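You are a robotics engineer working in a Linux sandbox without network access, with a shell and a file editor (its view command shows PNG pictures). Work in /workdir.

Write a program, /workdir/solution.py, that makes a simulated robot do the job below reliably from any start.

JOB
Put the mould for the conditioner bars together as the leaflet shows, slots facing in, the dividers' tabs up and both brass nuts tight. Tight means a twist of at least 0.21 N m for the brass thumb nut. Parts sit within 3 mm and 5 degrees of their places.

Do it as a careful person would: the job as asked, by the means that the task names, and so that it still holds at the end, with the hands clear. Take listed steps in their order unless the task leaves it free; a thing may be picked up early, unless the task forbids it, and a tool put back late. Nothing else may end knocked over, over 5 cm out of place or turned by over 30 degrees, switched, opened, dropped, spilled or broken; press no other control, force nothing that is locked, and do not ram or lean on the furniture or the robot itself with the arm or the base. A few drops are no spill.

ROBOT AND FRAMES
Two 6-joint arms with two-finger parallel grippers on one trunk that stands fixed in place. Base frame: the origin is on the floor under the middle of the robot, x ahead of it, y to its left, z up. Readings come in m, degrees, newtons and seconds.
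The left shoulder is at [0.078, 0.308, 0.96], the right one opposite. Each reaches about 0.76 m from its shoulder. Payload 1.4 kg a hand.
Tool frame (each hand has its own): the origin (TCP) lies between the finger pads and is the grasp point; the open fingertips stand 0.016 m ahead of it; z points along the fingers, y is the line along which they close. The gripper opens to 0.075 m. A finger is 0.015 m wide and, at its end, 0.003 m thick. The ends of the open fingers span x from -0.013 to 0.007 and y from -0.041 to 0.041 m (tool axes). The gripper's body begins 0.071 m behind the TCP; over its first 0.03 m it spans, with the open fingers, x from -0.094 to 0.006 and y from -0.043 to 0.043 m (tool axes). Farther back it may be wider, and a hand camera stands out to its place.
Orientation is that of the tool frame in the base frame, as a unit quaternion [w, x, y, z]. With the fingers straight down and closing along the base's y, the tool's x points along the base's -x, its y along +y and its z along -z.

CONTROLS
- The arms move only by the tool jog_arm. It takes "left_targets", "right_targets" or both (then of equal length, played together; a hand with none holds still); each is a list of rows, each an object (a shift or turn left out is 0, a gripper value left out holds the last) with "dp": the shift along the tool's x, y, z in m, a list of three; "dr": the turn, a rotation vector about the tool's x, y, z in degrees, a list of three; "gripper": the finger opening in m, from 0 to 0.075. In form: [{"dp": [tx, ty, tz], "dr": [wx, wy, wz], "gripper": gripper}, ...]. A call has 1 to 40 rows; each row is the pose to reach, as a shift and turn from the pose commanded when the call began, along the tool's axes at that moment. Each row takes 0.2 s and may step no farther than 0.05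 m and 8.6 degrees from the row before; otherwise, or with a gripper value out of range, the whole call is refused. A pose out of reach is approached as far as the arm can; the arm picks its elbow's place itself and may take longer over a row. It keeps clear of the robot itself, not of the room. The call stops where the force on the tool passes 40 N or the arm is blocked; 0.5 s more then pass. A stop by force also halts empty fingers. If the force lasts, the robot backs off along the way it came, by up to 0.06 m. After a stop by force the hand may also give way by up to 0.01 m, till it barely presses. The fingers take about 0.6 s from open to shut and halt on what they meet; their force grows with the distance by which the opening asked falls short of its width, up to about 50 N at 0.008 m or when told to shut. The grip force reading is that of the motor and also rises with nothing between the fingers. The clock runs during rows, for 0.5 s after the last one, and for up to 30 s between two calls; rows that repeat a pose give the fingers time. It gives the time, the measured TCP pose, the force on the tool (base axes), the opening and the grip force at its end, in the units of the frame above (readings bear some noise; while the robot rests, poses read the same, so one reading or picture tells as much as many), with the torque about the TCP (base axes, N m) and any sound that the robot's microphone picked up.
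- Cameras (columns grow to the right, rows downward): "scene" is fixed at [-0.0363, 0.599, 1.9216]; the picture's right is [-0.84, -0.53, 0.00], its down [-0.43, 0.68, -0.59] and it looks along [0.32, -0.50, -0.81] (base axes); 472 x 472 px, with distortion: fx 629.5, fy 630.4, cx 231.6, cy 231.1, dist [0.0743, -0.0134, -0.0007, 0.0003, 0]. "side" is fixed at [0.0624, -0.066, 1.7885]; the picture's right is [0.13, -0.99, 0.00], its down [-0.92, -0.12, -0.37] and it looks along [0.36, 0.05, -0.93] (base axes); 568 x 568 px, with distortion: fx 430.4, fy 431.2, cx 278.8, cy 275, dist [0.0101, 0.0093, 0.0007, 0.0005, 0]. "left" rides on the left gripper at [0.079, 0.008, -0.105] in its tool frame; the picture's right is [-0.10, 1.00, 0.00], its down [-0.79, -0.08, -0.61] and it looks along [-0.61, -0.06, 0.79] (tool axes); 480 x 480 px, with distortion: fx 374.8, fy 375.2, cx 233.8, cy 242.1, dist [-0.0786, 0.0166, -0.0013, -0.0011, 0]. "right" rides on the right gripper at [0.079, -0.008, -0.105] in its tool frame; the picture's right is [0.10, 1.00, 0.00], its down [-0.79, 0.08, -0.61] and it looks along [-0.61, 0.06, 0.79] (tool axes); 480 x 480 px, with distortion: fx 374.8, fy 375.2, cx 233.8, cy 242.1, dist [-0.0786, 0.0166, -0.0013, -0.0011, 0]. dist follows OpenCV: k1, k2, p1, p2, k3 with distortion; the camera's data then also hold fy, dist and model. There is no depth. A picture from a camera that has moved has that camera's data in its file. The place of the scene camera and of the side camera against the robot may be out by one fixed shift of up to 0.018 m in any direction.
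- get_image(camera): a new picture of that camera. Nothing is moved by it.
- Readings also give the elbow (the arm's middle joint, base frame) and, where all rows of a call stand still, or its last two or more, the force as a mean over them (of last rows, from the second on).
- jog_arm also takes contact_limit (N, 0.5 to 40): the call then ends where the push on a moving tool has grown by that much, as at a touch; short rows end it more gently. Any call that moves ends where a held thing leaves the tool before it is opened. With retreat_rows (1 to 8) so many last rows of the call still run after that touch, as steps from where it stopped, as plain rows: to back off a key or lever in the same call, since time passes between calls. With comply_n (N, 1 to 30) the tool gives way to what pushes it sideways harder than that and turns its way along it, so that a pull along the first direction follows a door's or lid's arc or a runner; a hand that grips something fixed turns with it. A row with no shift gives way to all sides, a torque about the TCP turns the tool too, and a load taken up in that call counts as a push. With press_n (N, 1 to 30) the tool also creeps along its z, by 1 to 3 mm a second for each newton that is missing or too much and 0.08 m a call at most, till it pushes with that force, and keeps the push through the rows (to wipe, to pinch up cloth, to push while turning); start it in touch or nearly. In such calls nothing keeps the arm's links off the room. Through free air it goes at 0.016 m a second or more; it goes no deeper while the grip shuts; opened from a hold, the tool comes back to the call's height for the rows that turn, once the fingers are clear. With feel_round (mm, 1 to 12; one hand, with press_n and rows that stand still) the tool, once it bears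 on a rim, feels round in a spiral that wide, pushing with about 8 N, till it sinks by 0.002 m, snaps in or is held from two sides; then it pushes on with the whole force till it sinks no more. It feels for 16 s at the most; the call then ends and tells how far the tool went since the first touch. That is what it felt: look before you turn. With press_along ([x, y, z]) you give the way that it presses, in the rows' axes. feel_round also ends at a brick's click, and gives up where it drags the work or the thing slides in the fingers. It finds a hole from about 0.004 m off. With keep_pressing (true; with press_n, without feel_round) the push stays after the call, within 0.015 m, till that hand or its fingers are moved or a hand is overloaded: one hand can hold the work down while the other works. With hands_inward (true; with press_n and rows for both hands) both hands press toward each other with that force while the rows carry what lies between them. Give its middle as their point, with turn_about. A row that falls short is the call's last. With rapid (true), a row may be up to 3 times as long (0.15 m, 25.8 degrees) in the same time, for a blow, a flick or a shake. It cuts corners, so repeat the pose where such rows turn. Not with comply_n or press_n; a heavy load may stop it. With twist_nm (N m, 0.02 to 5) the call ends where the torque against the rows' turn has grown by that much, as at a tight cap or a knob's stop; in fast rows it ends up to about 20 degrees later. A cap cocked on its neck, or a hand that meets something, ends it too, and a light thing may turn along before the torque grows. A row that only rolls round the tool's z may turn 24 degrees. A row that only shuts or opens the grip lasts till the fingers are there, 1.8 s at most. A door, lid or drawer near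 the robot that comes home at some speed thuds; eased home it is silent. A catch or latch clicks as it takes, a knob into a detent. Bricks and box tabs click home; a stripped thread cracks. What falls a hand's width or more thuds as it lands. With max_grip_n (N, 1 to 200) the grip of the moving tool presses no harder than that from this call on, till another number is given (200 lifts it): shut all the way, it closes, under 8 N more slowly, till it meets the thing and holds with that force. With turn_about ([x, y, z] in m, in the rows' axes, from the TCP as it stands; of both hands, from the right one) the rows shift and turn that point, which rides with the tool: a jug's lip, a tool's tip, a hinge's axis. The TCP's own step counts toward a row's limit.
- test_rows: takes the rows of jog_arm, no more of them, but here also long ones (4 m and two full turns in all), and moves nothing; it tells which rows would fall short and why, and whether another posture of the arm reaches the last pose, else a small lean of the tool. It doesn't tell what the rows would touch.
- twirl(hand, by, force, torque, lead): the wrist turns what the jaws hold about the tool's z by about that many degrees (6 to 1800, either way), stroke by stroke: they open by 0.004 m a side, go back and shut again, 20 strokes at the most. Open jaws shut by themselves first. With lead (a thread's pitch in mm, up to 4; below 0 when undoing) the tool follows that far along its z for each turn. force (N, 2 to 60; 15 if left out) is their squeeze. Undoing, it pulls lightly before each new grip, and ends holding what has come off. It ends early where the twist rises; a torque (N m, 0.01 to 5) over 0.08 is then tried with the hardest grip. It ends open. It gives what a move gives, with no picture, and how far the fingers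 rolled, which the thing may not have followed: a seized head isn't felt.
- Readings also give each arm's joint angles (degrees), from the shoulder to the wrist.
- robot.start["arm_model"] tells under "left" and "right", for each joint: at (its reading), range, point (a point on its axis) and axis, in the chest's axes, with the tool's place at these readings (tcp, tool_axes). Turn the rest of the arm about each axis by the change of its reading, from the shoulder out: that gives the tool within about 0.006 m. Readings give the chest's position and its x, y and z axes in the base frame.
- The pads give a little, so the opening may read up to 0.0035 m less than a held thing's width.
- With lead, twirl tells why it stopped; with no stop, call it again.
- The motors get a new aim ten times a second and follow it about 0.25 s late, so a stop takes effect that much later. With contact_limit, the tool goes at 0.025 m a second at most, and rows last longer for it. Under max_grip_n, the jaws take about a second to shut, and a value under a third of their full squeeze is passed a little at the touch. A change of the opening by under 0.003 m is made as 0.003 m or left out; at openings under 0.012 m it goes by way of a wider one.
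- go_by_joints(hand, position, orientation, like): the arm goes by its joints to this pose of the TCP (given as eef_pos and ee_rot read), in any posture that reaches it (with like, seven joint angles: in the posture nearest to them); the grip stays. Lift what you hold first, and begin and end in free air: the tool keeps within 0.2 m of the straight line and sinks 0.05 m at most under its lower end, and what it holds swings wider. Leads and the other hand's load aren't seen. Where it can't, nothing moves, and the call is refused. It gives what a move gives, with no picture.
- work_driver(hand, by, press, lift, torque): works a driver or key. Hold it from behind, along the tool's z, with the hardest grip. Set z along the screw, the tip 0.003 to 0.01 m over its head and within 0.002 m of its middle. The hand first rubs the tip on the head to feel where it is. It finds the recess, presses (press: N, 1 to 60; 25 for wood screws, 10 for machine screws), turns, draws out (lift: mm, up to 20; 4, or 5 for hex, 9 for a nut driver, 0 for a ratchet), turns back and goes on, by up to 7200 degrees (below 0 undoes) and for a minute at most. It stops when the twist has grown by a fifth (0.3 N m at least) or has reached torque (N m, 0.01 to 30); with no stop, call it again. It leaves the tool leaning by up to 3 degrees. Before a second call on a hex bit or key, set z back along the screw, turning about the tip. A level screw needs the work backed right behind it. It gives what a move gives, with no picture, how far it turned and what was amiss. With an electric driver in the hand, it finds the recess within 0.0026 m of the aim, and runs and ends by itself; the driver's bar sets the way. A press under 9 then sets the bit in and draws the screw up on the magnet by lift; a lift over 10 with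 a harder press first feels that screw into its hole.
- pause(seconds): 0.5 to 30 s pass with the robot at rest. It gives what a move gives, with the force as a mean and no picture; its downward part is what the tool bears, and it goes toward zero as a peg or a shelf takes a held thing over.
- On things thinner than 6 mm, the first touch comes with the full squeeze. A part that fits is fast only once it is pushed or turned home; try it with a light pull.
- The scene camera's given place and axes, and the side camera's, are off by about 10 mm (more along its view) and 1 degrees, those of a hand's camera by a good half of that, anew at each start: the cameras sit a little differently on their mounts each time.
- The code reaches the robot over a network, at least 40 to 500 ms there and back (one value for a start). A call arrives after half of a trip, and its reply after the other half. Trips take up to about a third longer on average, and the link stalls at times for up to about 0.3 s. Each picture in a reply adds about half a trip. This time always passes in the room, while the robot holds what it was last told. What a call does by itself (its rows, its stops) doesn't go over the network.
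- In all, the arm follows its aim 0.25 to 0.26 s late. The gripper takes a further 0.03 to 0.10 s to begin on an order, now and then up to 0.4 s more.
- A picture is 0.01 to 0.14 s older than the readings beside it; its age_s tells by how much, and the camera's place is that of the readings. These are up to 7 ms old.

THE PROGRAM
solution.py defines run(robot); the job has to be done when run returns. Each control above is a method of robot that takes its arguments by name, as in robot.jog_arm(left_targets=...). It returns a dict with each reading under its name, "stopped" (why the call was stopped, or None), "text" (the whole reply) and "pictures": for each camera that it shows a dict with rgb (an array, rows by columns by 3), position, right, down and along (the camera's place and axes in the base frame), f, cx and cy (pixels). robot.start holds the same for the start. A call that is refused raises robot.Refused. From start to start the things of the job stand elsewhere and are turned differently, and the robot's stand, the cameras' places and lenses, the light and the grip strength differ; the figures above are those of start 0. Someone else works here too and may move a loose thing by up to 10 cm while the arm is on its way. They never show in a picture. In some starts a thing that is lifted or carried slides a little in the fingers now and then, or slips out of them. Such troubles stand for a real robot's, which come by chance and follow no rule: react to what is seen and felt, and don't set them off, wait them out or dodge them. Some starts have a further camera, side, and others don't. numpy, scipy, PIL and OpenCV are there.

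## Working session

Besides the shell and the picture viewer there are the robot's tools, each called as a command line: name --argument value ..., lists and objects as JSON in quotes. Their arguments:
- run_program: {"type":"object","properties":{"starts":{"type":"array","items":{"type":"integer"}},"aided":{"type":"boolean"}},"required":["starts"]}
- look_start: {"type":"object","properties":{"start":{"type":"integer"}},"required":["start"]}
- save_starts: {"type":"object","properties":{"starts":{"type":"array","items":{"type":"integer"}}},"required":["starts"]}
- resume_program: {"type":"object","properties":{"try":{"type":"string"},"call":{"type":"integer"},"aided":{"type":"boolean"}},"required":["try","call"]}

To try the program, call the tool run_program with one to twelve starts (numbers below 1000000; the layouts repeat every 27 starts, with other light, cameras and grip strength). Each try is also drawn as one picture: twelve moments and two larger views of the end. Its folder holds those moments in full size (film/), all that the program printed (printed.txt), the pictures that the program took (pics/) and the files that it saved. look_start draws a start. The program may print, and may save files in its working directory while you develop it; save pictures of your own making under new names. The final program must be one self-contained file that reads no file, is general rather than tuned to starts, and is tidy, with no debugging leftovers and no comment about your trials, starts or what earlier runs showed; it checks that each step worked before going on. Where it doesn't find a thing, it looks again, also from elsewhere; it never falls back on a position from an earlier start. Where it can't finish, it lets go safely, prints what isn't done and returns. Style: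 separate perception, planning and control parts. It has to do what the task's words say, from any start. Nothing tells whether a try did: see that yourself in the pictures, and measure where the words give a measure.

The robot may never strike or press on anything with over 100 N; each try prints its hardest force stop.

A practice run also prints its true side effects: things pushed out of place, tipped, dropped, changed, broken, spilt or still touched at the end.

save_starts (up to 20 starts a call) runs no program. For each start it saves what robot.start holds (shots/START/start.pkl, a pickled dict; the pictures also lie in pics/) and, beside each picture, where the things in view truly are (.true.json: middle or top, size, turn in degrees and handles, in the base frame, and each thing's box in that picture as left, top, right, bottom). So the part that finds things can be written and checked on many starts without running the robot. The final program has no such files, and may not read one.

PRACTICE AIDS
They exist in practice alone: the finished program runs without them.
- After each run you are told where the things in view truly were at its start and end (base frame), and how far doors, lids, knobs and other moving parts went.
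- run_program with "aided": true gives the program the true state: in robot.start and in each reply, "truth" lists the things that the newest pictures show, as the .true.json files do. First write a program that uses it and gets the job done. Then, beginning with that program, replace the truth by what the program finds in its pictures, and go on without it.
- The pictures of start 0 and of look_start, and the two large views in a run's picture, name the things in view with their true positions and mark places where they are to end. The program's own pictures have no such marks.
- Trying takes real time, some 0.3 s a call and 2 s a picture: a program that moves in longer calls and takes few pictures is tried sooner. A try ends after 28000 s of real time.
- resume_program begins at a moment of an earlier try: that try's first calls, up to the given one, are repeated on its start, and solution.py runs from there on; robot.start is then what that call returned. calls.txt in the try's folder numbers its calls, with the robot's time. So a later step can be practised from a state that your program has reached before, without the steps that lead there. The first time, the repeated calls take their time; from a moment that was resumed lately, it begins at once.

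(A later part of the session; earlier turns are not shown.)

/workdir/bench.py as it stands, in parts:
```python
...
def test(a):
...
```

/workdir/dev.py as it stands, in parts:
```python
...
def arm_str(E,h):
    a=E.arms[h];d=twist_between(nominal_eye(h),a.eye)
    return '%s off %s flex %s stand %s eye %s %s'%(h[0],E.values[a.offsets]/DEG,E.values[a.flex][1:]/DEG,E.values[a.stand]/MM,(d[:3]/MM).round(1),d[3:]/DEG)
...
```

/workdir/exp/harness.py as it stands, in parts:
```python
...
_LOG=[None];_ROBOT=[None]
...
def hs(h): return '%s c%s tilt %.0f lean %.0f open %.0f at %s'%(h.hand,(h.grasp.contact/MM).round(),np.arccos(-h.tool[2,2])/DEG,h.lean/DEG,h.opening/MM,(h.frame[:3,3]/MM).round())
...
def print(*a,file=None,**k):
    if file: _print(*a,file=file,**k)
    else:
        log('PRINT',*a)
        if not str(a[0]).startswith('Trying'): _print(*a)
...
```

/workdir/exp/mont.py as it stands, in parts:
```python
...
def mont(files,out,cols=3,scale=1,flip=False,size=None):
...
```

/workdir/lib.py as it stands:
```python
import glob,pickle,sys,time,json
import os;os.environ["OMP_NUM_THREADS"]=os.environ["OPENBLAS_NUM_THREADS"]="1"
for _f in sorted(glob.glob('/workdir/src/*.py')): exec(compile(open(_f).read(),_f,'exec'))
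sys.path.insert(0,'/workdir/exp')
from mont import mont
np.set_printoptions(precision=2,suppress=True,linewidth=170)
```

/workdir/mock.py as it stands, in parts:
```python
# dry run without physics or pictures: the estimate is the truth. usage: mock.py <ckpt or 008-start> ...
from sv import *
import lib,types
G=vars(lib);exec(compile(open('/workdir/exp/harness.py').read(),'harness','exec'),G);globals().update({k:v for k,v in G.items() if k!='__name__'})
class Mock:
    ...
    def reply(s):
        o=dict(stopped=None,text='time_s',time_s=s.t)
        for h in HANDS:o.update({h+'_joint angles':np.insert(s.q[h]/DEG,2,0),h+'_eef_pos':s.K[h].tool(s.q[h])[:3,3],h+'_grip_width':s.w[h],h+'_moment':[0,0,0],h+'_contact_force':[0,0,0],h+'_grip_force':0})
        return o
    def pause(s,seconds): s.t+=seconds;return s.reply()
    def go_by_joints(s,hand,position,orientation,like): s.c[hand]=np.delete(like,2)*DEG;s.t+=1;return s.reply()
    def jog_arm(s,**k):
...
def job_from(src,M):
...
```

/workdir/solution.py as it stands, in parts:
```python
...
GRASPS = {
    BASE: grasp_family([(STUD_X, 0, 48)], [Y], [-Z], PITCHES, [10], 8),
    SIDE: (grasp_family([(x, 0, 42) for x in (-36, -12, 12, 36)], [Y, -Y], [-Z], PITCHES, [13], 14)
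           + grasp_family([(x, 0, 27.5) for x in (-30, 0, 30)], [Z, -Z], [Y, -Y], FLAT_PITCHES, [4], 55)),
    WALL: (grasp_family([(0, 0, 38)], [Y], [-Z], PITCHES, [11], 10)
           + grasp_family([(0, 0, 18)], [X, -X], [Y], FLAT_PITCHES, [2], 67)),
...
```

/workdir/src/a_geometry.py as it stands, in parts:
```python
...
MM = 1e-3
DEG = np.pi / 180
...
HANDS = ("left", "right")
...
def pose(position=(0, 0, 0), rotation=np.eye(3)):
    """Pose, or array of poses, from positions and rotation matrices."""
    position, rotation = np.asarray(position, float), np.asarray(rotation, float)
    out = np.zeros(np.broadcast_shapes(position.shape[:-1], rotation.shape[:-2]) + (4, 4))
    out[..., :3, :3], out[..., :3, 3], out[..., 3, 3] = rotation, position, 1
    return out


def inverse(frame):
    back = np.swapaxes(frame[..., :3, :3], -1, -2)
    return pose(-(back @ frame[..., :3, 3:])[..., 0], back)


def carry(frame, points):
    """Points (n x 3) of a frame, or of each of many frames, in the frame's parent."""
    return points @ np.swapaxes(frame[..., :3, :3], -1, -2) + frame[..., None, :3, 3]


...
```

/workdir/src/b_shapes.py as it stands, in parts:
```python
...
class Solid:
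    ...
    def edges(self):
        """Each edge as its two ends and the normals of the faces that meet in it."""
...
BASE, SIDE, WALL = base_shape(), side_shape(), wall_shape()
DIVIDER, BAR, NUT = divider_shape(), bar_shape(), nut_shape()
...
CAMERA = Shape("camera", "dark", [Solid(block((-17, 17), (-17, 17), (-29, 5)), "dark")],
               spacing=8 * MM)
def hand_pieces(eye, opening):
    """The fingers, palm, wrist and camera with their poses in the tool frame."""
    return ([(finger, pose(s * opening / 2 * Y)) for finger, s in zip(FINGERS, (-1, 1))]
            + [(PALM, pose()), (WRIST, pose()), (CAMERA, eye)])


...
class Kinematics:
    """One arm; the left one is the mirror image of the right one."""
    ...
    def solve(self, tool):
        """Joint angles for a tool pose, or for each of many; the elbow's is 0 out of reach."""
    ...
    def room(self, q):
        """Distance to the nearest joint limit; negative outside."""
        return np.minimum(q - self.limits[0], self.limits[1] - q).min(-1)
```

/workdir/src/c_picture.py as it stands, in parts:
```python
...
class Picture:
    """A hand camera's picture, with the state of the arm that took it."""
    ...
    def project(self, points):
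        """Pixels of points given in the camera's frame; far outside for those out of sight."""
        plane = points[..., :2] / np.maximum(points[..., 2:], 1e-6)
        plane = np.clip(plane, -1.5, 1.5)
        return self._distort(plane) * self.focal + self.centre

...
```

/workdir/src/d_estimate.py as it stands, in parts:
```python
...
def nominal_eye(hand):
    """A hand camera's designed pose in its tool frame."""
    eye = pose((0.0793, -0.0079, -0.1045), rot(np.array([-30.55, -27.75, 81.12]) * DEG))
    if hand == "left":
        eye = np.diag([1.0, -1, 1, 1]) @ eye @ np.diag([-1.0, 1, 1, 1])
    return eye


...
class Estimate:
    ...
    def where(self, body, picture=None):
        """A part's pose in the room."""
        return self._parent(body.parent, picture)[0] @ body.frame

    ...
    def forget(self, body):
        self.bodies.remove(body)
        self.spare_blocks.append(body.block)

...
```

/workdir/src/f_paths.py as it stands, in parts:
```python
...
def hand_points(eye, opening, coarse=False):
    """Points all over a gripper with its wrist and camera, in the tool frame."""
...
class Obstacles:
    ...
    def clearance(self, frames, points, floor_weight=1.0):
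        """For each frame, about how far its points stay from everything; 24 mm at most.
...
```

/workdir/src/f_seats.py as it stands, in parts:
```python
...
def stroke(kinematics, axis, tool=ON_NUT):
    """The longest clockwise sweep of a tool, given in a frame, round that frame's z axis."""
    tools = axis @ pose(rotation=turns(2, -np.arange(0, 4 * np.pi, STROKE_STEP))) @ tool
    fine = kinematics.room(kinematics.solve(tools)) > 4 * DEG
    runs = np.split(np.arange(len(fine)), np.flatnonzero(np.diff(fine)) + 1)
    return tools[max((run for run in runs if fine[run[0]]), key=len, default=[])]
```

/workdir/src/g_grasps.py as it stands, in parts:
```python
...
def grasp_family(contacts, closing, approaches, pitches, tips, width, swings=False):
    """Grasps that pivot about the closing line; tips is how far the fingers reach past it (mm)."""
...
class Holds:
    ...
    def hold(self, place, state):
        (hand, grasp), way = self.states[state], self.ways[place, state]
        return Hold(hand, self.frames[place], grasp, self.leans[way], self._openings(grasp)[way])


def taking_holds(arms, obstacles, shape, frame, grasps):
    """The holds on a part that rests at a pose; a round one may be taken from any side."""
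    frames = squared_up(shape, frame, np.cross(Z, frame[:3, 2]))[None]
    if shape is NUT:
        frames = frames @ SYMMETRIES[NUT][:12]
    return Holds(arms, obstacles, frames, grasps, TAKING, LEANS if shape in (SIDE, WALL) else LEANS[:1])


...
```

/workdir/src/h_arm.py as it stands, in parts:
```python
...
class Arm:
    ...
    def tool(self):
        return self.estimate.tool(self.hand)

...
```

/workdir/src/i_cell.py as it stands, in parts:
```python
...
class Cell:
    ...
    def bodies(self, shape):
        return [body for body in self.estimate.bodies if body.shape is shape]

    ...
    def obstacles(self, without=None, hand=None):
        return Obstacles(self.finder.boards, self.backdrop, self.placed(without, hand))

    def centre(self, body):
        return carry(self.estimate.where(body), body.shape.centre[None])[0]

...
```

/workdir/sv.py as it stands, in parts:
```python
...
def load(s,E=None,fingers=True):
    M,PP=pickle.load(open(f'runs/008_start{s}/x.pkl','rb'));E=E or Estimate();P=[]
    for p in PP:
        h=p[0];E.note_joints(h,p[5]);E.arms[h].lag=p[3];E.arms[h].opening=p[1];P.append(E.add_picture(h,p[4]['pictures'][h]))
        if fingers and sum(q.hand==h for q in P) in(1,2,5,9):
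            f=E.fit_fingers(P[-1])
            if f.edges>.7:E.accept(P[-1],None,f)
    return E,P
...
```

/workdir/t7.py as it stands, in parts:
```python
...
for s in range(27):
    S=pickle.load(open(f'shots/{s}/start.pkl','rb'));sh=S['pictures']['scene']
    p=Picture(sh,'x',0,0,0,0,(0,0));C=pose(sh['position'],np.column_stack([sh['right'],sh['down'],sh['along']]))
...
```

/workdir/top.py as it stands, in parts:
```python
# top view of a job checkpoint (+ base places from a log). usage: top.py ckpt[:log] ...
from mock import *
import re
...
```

View /workdir/v/a.png

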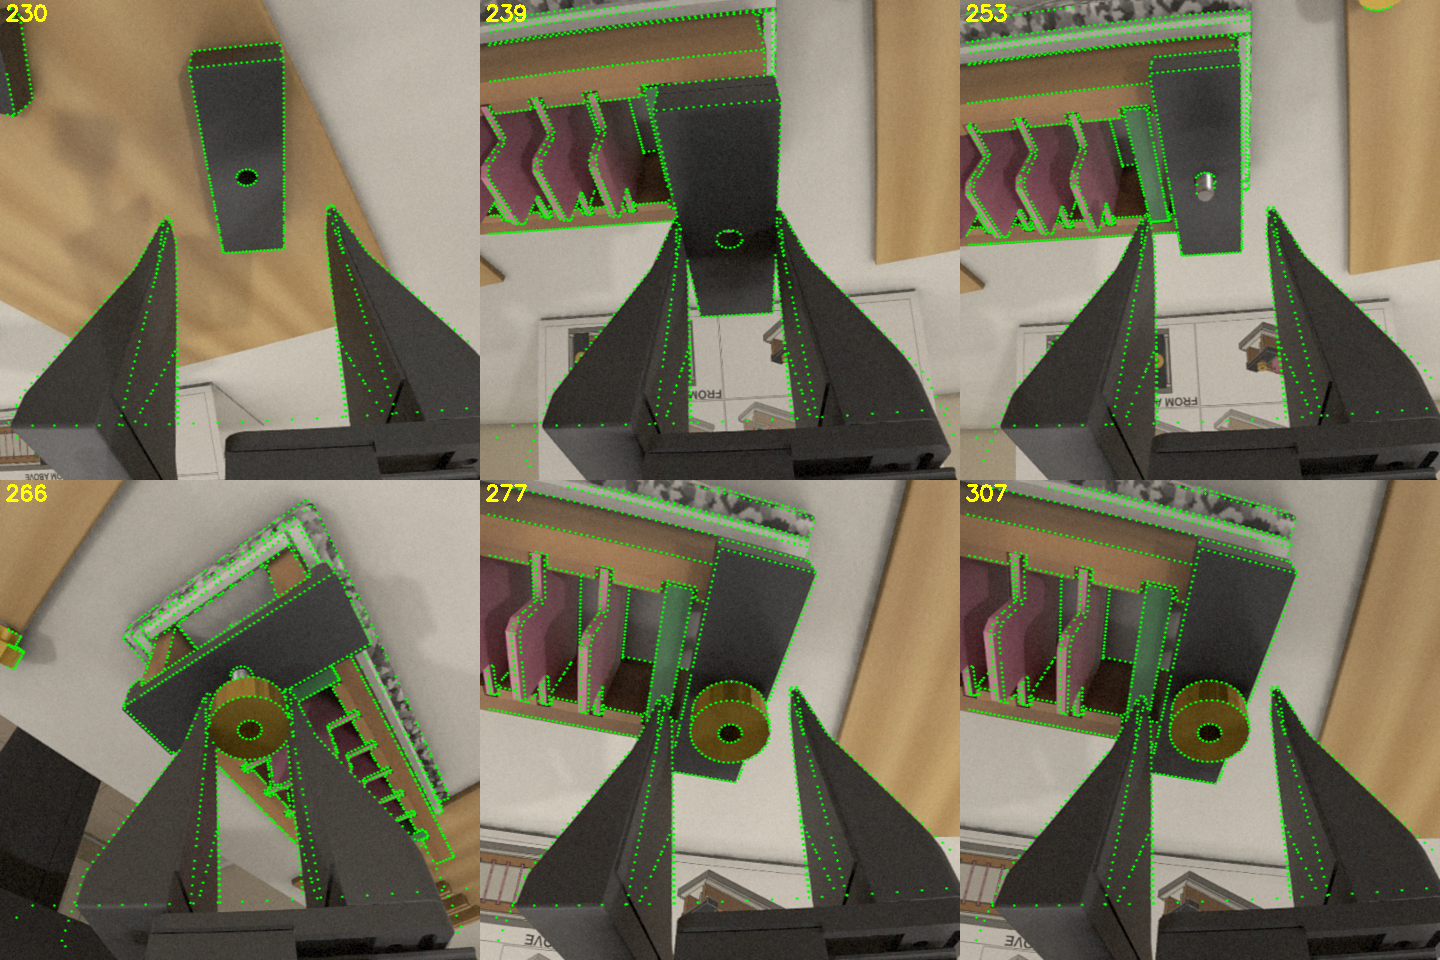

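```bash
cd /workdir; sed -i 's/^from mock import \*/from mock import *;from mock import _LOG/' top.py; python3 top.py 3 5 8 10 12 13 14 17 18 20 25 26
```

```text
(no output)
```

View /workdir/v/a.png

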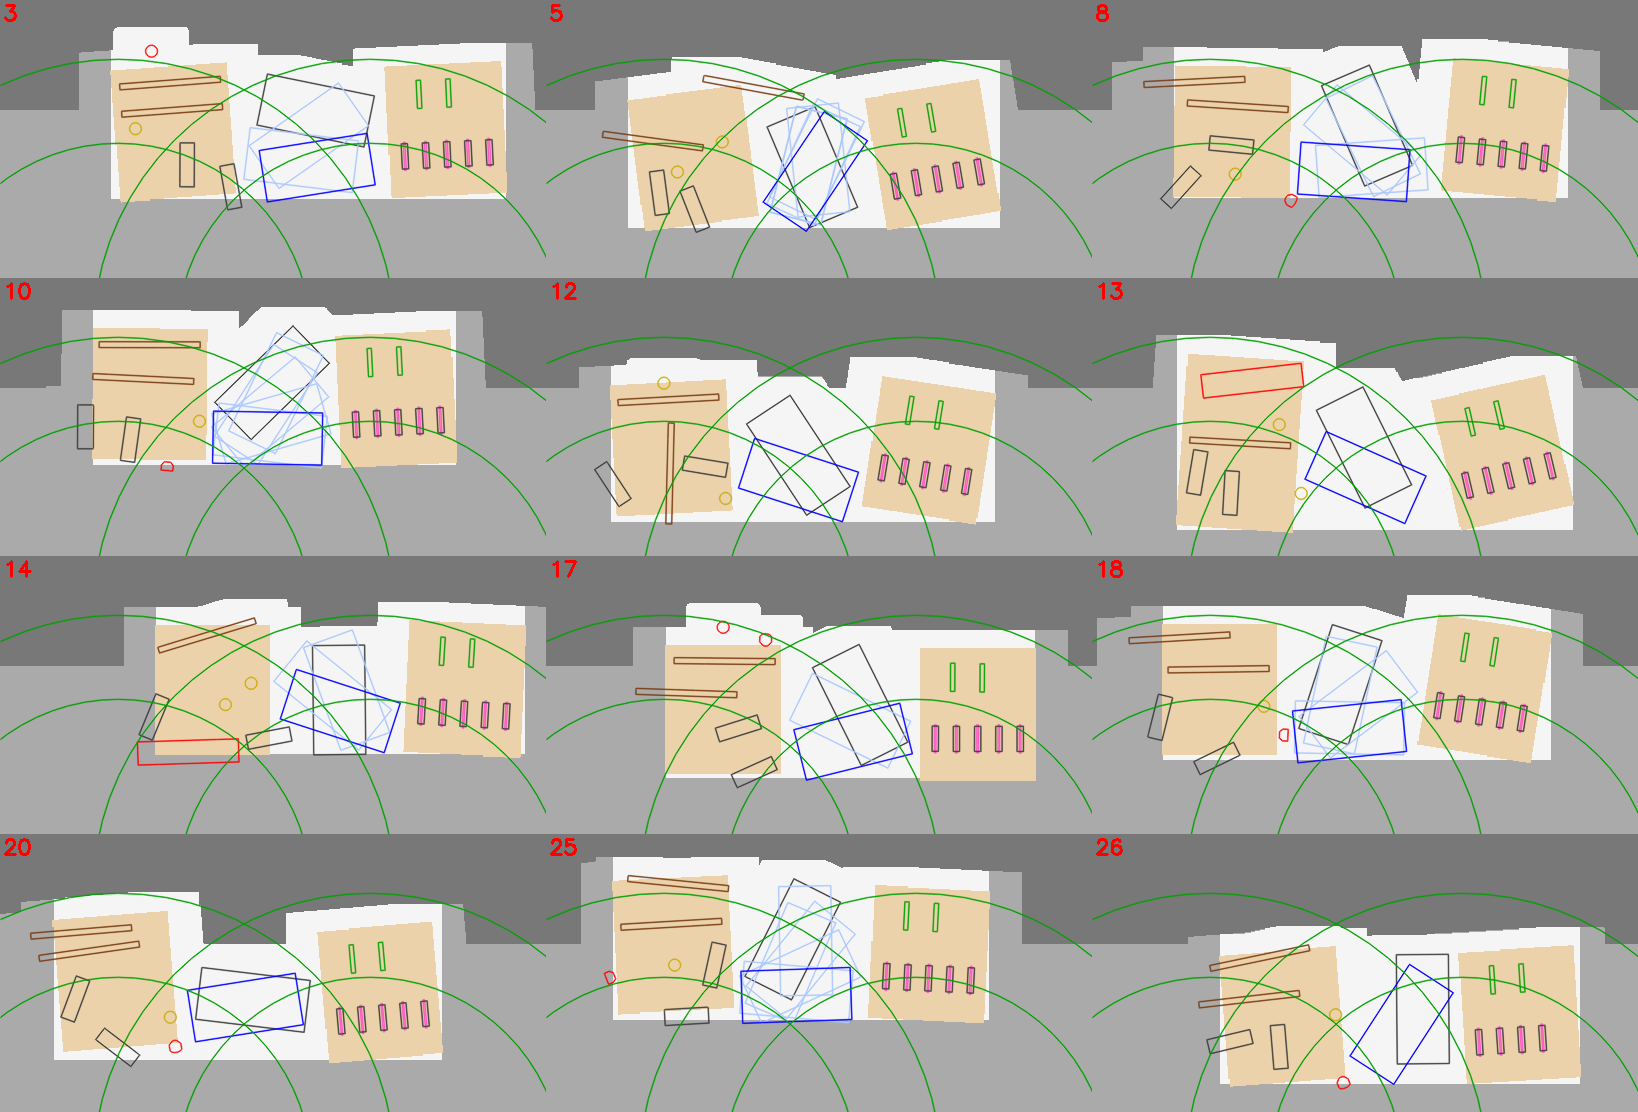

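```bash
cd /workdir; cat > t30.py <<'E'
from mock import *;from mock import _LOG
_LOG[0]=open('/dev/null','w')
K=Kinematics('right')
print('sweep deg by radius (rows) and pitch')
P=[0,5,10,15,20,25,30,40,-5,-10,-20]
print('    ',P)
for r in np.arange(.42,.66,.02):
    ax=pose((.06+r,-.3,.74+.09))
    print('%.2f'%r,[len(stroke(K,ax,grasp_family([(0,0,14)],Y,[-Z],[p],[8],27)[0].tool))*4 for p in P])
def why(job,b):
    c=job.cell;F=c.estimate.where(b);obs=c.obstacles(b);arms=c.estimate.arms
    H=taking_holds(arms,None,b.shape,F,GRASPS[b.shape]);out=[]
    for p,s in zip(*np.nonzero(np.isfinite(H.costs))):
        h=H.hold(p,s);st=arms[h.hand];pts=hand_points(st.eye,h.opening)
        cl=[obs.clearance(h.tool[None],q,3)[0]/MM for q in (np.vstack([carry(f,sh.skin) for sh,f in hand_pieces(st.eye,h.opening)[i:j]]) for i,j in((0,2),(2,3),(3,4),(4,5)))]
        out.append((min(cl),hs(h),np.round(cl,1),st.kinematics.room(st.kinematics.solve(h.tool))/DEG))
    print(b.shape.name,c.centre(b),len(out))
    for o in sorted(out,key=lambda o:-o[0])[:4]:print('   ',*o[1:])
for s,sh,test in(('10',WALL,lambda p:True),('3',NUT,lambda p:p[0]>.7),('17',NUT,lambda p:True),('8',NUT,lambda p:p[0]<.4),('13',SIDE,lambda p:p[0]>.58)):
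    job=job_from(s,[0]);print('start',s,[arm_str(job.estimate,h) for h in HANDS][sh is WALL])
    for b in list(job.estimate.bodies):
        if sh is NUT and b.shape in(SIDE,BAR):job.estimate.forget(b)
    for b in job.cell.bodies(sh):
        if test(job.cell.centre(b)):why(job,b)
E
python3 t30.py
```

```text
Traceback (most recent call last):
  File "/workdir/t30.py", line 4, in <module>
    print('sweep deg by radius (rows) and pitch')
    ~~~~~^^^^^^^^^^^^^^^^^^^^^^^^^^^^^^^^^^^^^^^^
  File "harness", line 124, in print
  File "harness", line 5, in log
    from mont import mont
                     ^^^^
AttributeError: 'NoneType' object has no attribute 'n'
```

```bash
cd /workdir; sed -i "s/globals().update({k:v for k,v in G.items() if k!='__name__'})/globals().update({k:v for k,v in G.items() if k not in('__name__','print')})/" mock.py; python3 t30.py
```

```text
sweep deg by radius (rows) and pitch
     [0, 5, 10, 15, 20, 25, 30, 40, -5, -10, -20]
0.42 [236, 244, 104, 80, 68, 60, 56, 48, 236, 228, 220]
0.44 [236, 244, 80, 64, 60, 56, 52, 44, 236, 228, 220]
0.46 [236, 80, 64, 56, 52, 48, 44, 40, 236, 228, 220]
0.48 [68, 56, 48, 44, 40, 44, 40, 36, 236, 228, 220]
0.50 [36, 36, 36, 32, 32, 36, 32, 32, 48, 228, 196]
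0.52 [12, 16, 20, 24, 24, 24, 28, 28, 0, 0, 148]
0.54 [0, 0, 8, 12, 16, 16, 16, 16, 0, 0, 84]
0.56 [0, 0, 0, 0, 4, 8, 8, 12, 0, 0, 0]
0.58 [0, 0, 0, 0, 0, 0, 4, 8, 0, 0, 0]
0.60 [0, 0, 0, 0, 0, 0, 0, 0, 0, 0, 0]
0.62 [0, 0, 0, 0, 0, 0, 0, 0, 0, 0, 0]
0.64 [0, 0, 0, 0, 0, 0, 0, 0, 0, 0, 0]
0.66 [0, 0, 0, 0, 0, 0, 0, 0, 0, 0, 0]
start 10 r off [ 0.14 -0.7   0.2  -5.13 -0.16 -0.01] flex [ 0.07  0.    0.18  0.71 -0.03] stand [-19.81  -2.81   3.8 ] eye [-8.3  8.3  3.8] [-0.13 -0.03  0.11]
end wall [ 0.66 -0.3   0.77] 1
    right c[ 0.  0. 38.] tilt 40 lean 0 open 34 at [ 660. -300.  748.] [24.  24.  24.  -7.6] 26.734150339485264
end wall [ 0.66 -0.37  0.77] 2
    right c[ 0.  0. 38.] tilt 40 lean 0 open 34 at [ 664. -370.  748.] [ 24.   24.   24.  -14.3] 21.854184616585112
    right c[ 0.  0. 38.] tilt 54 lean 46 open 56 at [ 664. -370.  748.] [-15.   0.  24.   2.] 5.448762824640199
start 3 l off [ 0.19 -0.63  0.41  0.72  0.02  6.23] flex [0.06 0.01 0.19 0.56 0.01] stand [4.15 5.69 0.95] eye [4.6 0.2 2.1] [-0.44  0.1  -0.86]
nut [0.74 0.22 0.75] 10
    left c[ 0.  0. 14.] tilt 60 lean 0 open 51 at [739. 220. 759.] [  -7.8   24.    24.  -110.4] 13.631577492432736
    left c[ 0.  0. 14.] tilt 60 lean 0 open 51 at [739. 220. 759.] [  -7.3   24.    24.  -113.1] 25.736808638771222
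    left c[ 0.  0. 14.] tilt 60 lean 0 open 51 at [739. 220. 759.] [  -7.5   24.    24.  -113.2] 12.739463136089043
    left c[ 0.  0. 14.] tilt 60 lean 0 open 51 at [739. 220. 759.] [  -7.5   24.    24.  -113.2] 29.442379328181715
start 17 l off [ 0.11 -1.41  0.67  0.21 -0.07  0.72] flex [0.09 0.03 0.31 0.52 0.04] stand [1.69 1.56 0.86] eye [-1.8 -5.7  5.1] [-0.01  0.19 -0.17]
nut [0.66 0.06 0.75] 7
    left c[ 0.  0. 14.] tilt 39 lean 0 open 51 at [651.  58. 747.] [ 7.7 24.  24.  24. ] 4.427363898410935
    left c[ 0.  0. 14.] tilt 51 lean 0 open 51 at [651.  58. 747.] [21.9 24.  24.  -6.3] 29.22806304221968
    left c[ 0.  0. 14.] tilt 51 lean 0 open 51 at [651.  58. 747.] [ 14.6  24.   24.  -13.8] 27.641584565699112
    left c[ 0.  0. 14.] tilt 53 lean 0 open 51 at [651.  58. 747.] [  5.9  24.   24.  -14.9] 8.119909440994892
nut [0.69 0.16 0.75] 24
    left c[ 0.  0. 14.] tilt 44 lean 0 open 51 at [692. 159. 760.] [-4.  14.  24.  15.7] 8.693883193002264
    left c[ 0.  0. 14.] tilt 44 lean 0 open 51 at [692. 159. 760.] [-4.3 24.  24.  14.6] 20.40547145999624
    left c[ 0.  0. 14.] tilt 45 lean 0 open 51 at [692. 159. 760.] [-4.5 24.  24.  13.1] 23.58369261297685
    left c[ 0.  0. 14.] tilt 45 lean 0 open 51 at [692. 159. 760.] [-4.7 24.  24.  11.5] 20.29872323259117
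start 8 l off [ 1.07 -1.12  0.39  3.39  2.34 -2.08] flex [0.1  0.04 0.21 0.68 0.02] stand [16.44 -1.32 -1.28] eye [-4.3 -5.1  4.5] [0.14 0.33 0.02]
nut [0.38 0.11 0.75] 101
    left c[ 0.  0. 14.] tilt 19 lean 0 open 51 at [389. 117. 750.] [24. 24. 24. 24.] 27.635171179867235
    left c[ 0.  0. 14.] tilt 4 lean 0 open 51 at [389. 117. 750.] [24. 24. 24. 24.] 34.88082642162139
    left c[ 0.  0. 14.] tilt 11 lean 0 open 51 at [389. 117. 750.] [24. 24. 24. 24.] 41.799559432744736
    left c[ 0.  0. 14.] tilt 26 lean 0 open 51 at [389. 117. 750.] [24. 24. 24. 24.] 43.484042016508205
start 13 l off [-0.29 -1.84  0.34  0.14  0.1  -4.6 ] flex [0.12 0.03 0.15 0.36 0.01] stand [ 0.24 -4.95 -2.41] eye [ 7.5 -2.4 -7.5] [-0.04 -0.3  -0.26]
side [0.62 0.2  0.75] 0
```

```bash
cd /workdir; cat > t31.py <<'E'
from dev import *
ims=[]
for s in (0,1,2,4):
  S=pickle.load(open(f'shots/{s}/start.pkl','rb'))
  for cam,h in (('scene','left'),('side','left'),('side','right')):
    if cam not in S['pictures']: continue
    sh=S['pictures'][cam];p=Picture(sh,'x',0,0,0,0,(0,0));C=pose(sh['position'],np.column_stack([sh['right'],sh['down'],sh['along']]))
    q=np.delete(S[h+'_joint angles'],2)*DEG;T=Kinematics(h).tool(q);e=T@nominal_eye(h)
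    u=p.project(carry(inverse(C),e[None,:3,3]))[0];k=9;r=28
    M=np.array([[k,0,k*(r-u[0])],[0,k,k*(r-u[1])]]);im=cv2.warpAffine((255*(sh['rgb'][...,::-1]/255.)**.55).astype('u1'),M,(2*r*k,2*r*k),flags=cv2.INTER_CUBIC)
    for a,b,_,_ in CAMERA.solids[0].edges():
        P=p.project(carry(inverse(C)@e,np.array([a,b])))@M[:,:2].T+M[:,2];cv2.line(im,tuple(P[0].astype(int)),tuple(P[1].astype(int)),(0,255,0),1)
    ims.append(im)
mont(ims[:6],'v/a.png',3)
E
python3 t31.py
```

```text
(no output)
```

View /workdir/v/a.png

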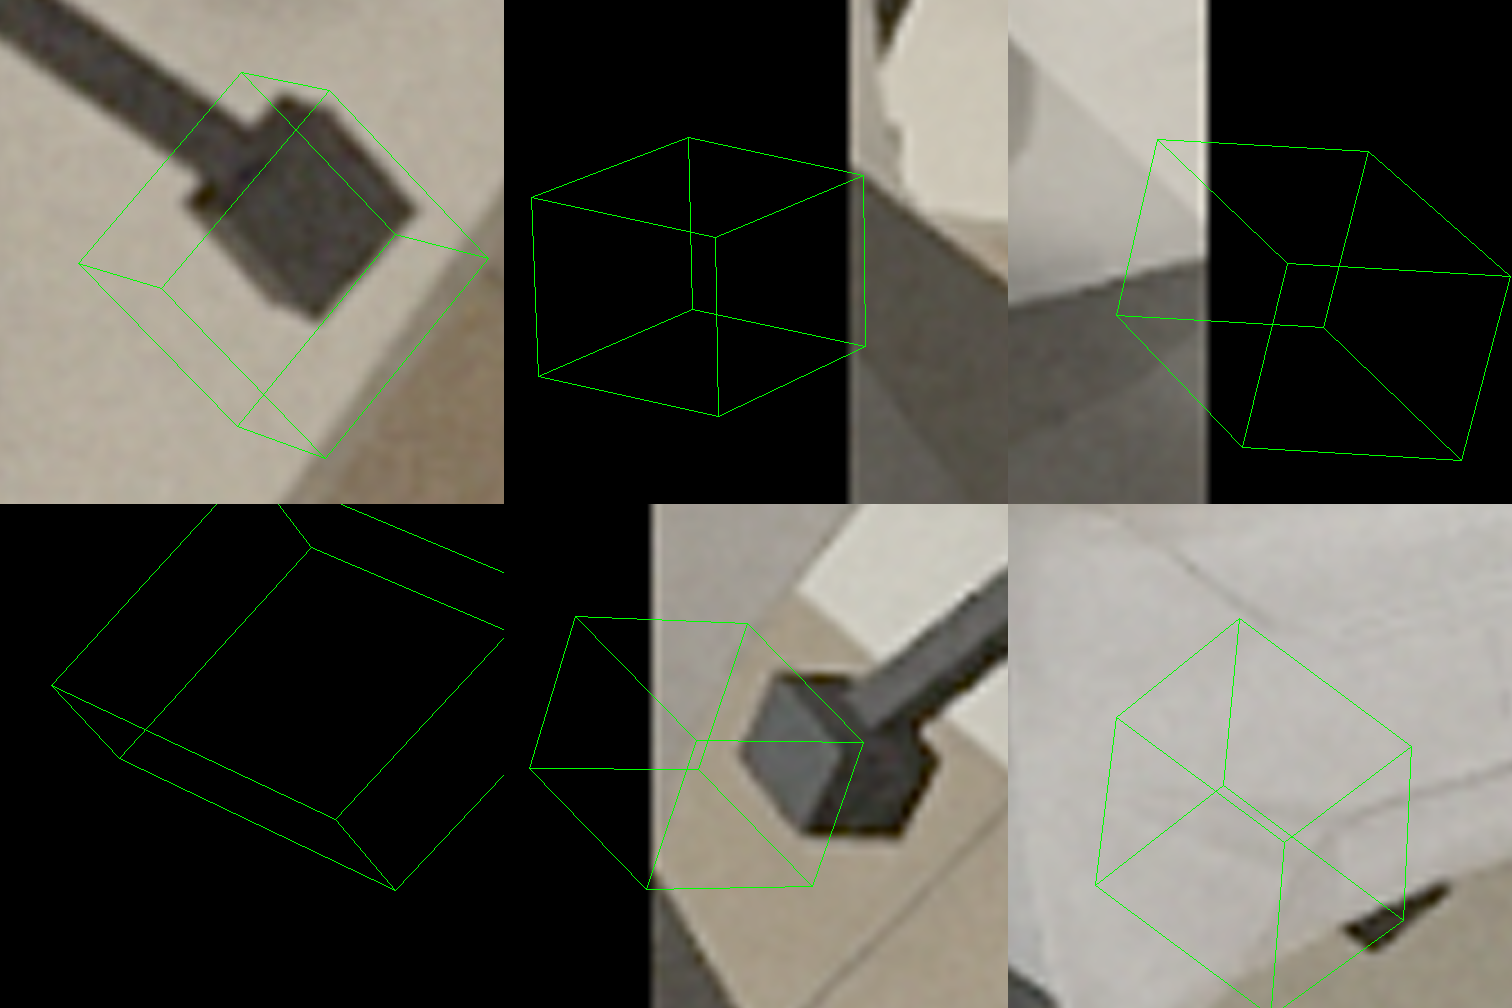

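```bash
cd /workdir && ls && wc -l src/*.py exp/*.py *.py
```

```text
bench.py
build.py
ck.py
dev.py
exp
geo.py
lib.py
mock.py
pics
runs
shots
solution.py
src
start0
sv.py
t1.py
t10.py
t11.py
t12.py
t13.py
t14.py
t15.py
t16.py
t17.py
t18.py
t19.py
t2.py
t20.py
t21.py
t22.py
t23.py
t24.py
t25.py
t26.py
t27.py
t3.py
t30.py
t31.py
t4.py
t5.py
t6.py
t7.py
t8.py
t9.py
top.py
v
   115 src/a_geometry.py
   276 src/b_shapes.py
   400 src/c_picture.py
   313 src/d_estimate.py
   296 src/e_detect.py
   179 src/f_paths.py
    38 src/f_seats.py
   286 src/g_grasps.py
   134 src/g_site.py
   255 src/h_arm.py
   192 src/i_cell.py
   394 src/j_skills.py
   162 src/k_job.py
    35 exp/base0.py
    26 exp/e1.py
    27 exp/e2.py
    15 exp/e3.py
    35 exp/fitarm.py
    91 exp/fitfinger.py
     1 exp/full.py
   138 exp/harness.py
    33 exp/kin0.py
    20 exp/kin1.py
    16 exp/mont.py
    60 exp/sfm.py
    35 exp/tomo.py
    16 exp/tomo2.py
    17 exp/x1.py
    53 exp/x2.py
    12 exp/x3.py
    60 exp/x4.py
    65 exp/x5.py
     9 exp/x_log.py
    50 bench.py
     7 build.py
    20 ck.py
    20 dev.py
    42 geo.py
     6 lib.py
    89 mock.py
  2338 solution.py
    23 sv.py
    15 t1.py
     9 t10.py
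    21 t11.py
    13 t12.py
     5 t13.py
     8 t14.py
    11 t15.py
    29 t16.py
    21 t17.py
    12 t18.py
    22 t19.py
    50 t2.py
    24 t20.py
    10 t21.py
    11 t22.py
     9 t23.py
    20 t24.py
    40 t25.py
     9 t26.py
     8 t27.py
    19 t3.py
    24 t30.py
    14 t31.py
    12 t4.py
    22 t5.py
    16 t6.py
    14 t7.py
    21 t8.py
    20 t9.py
    22 top.py
  6930 total
```

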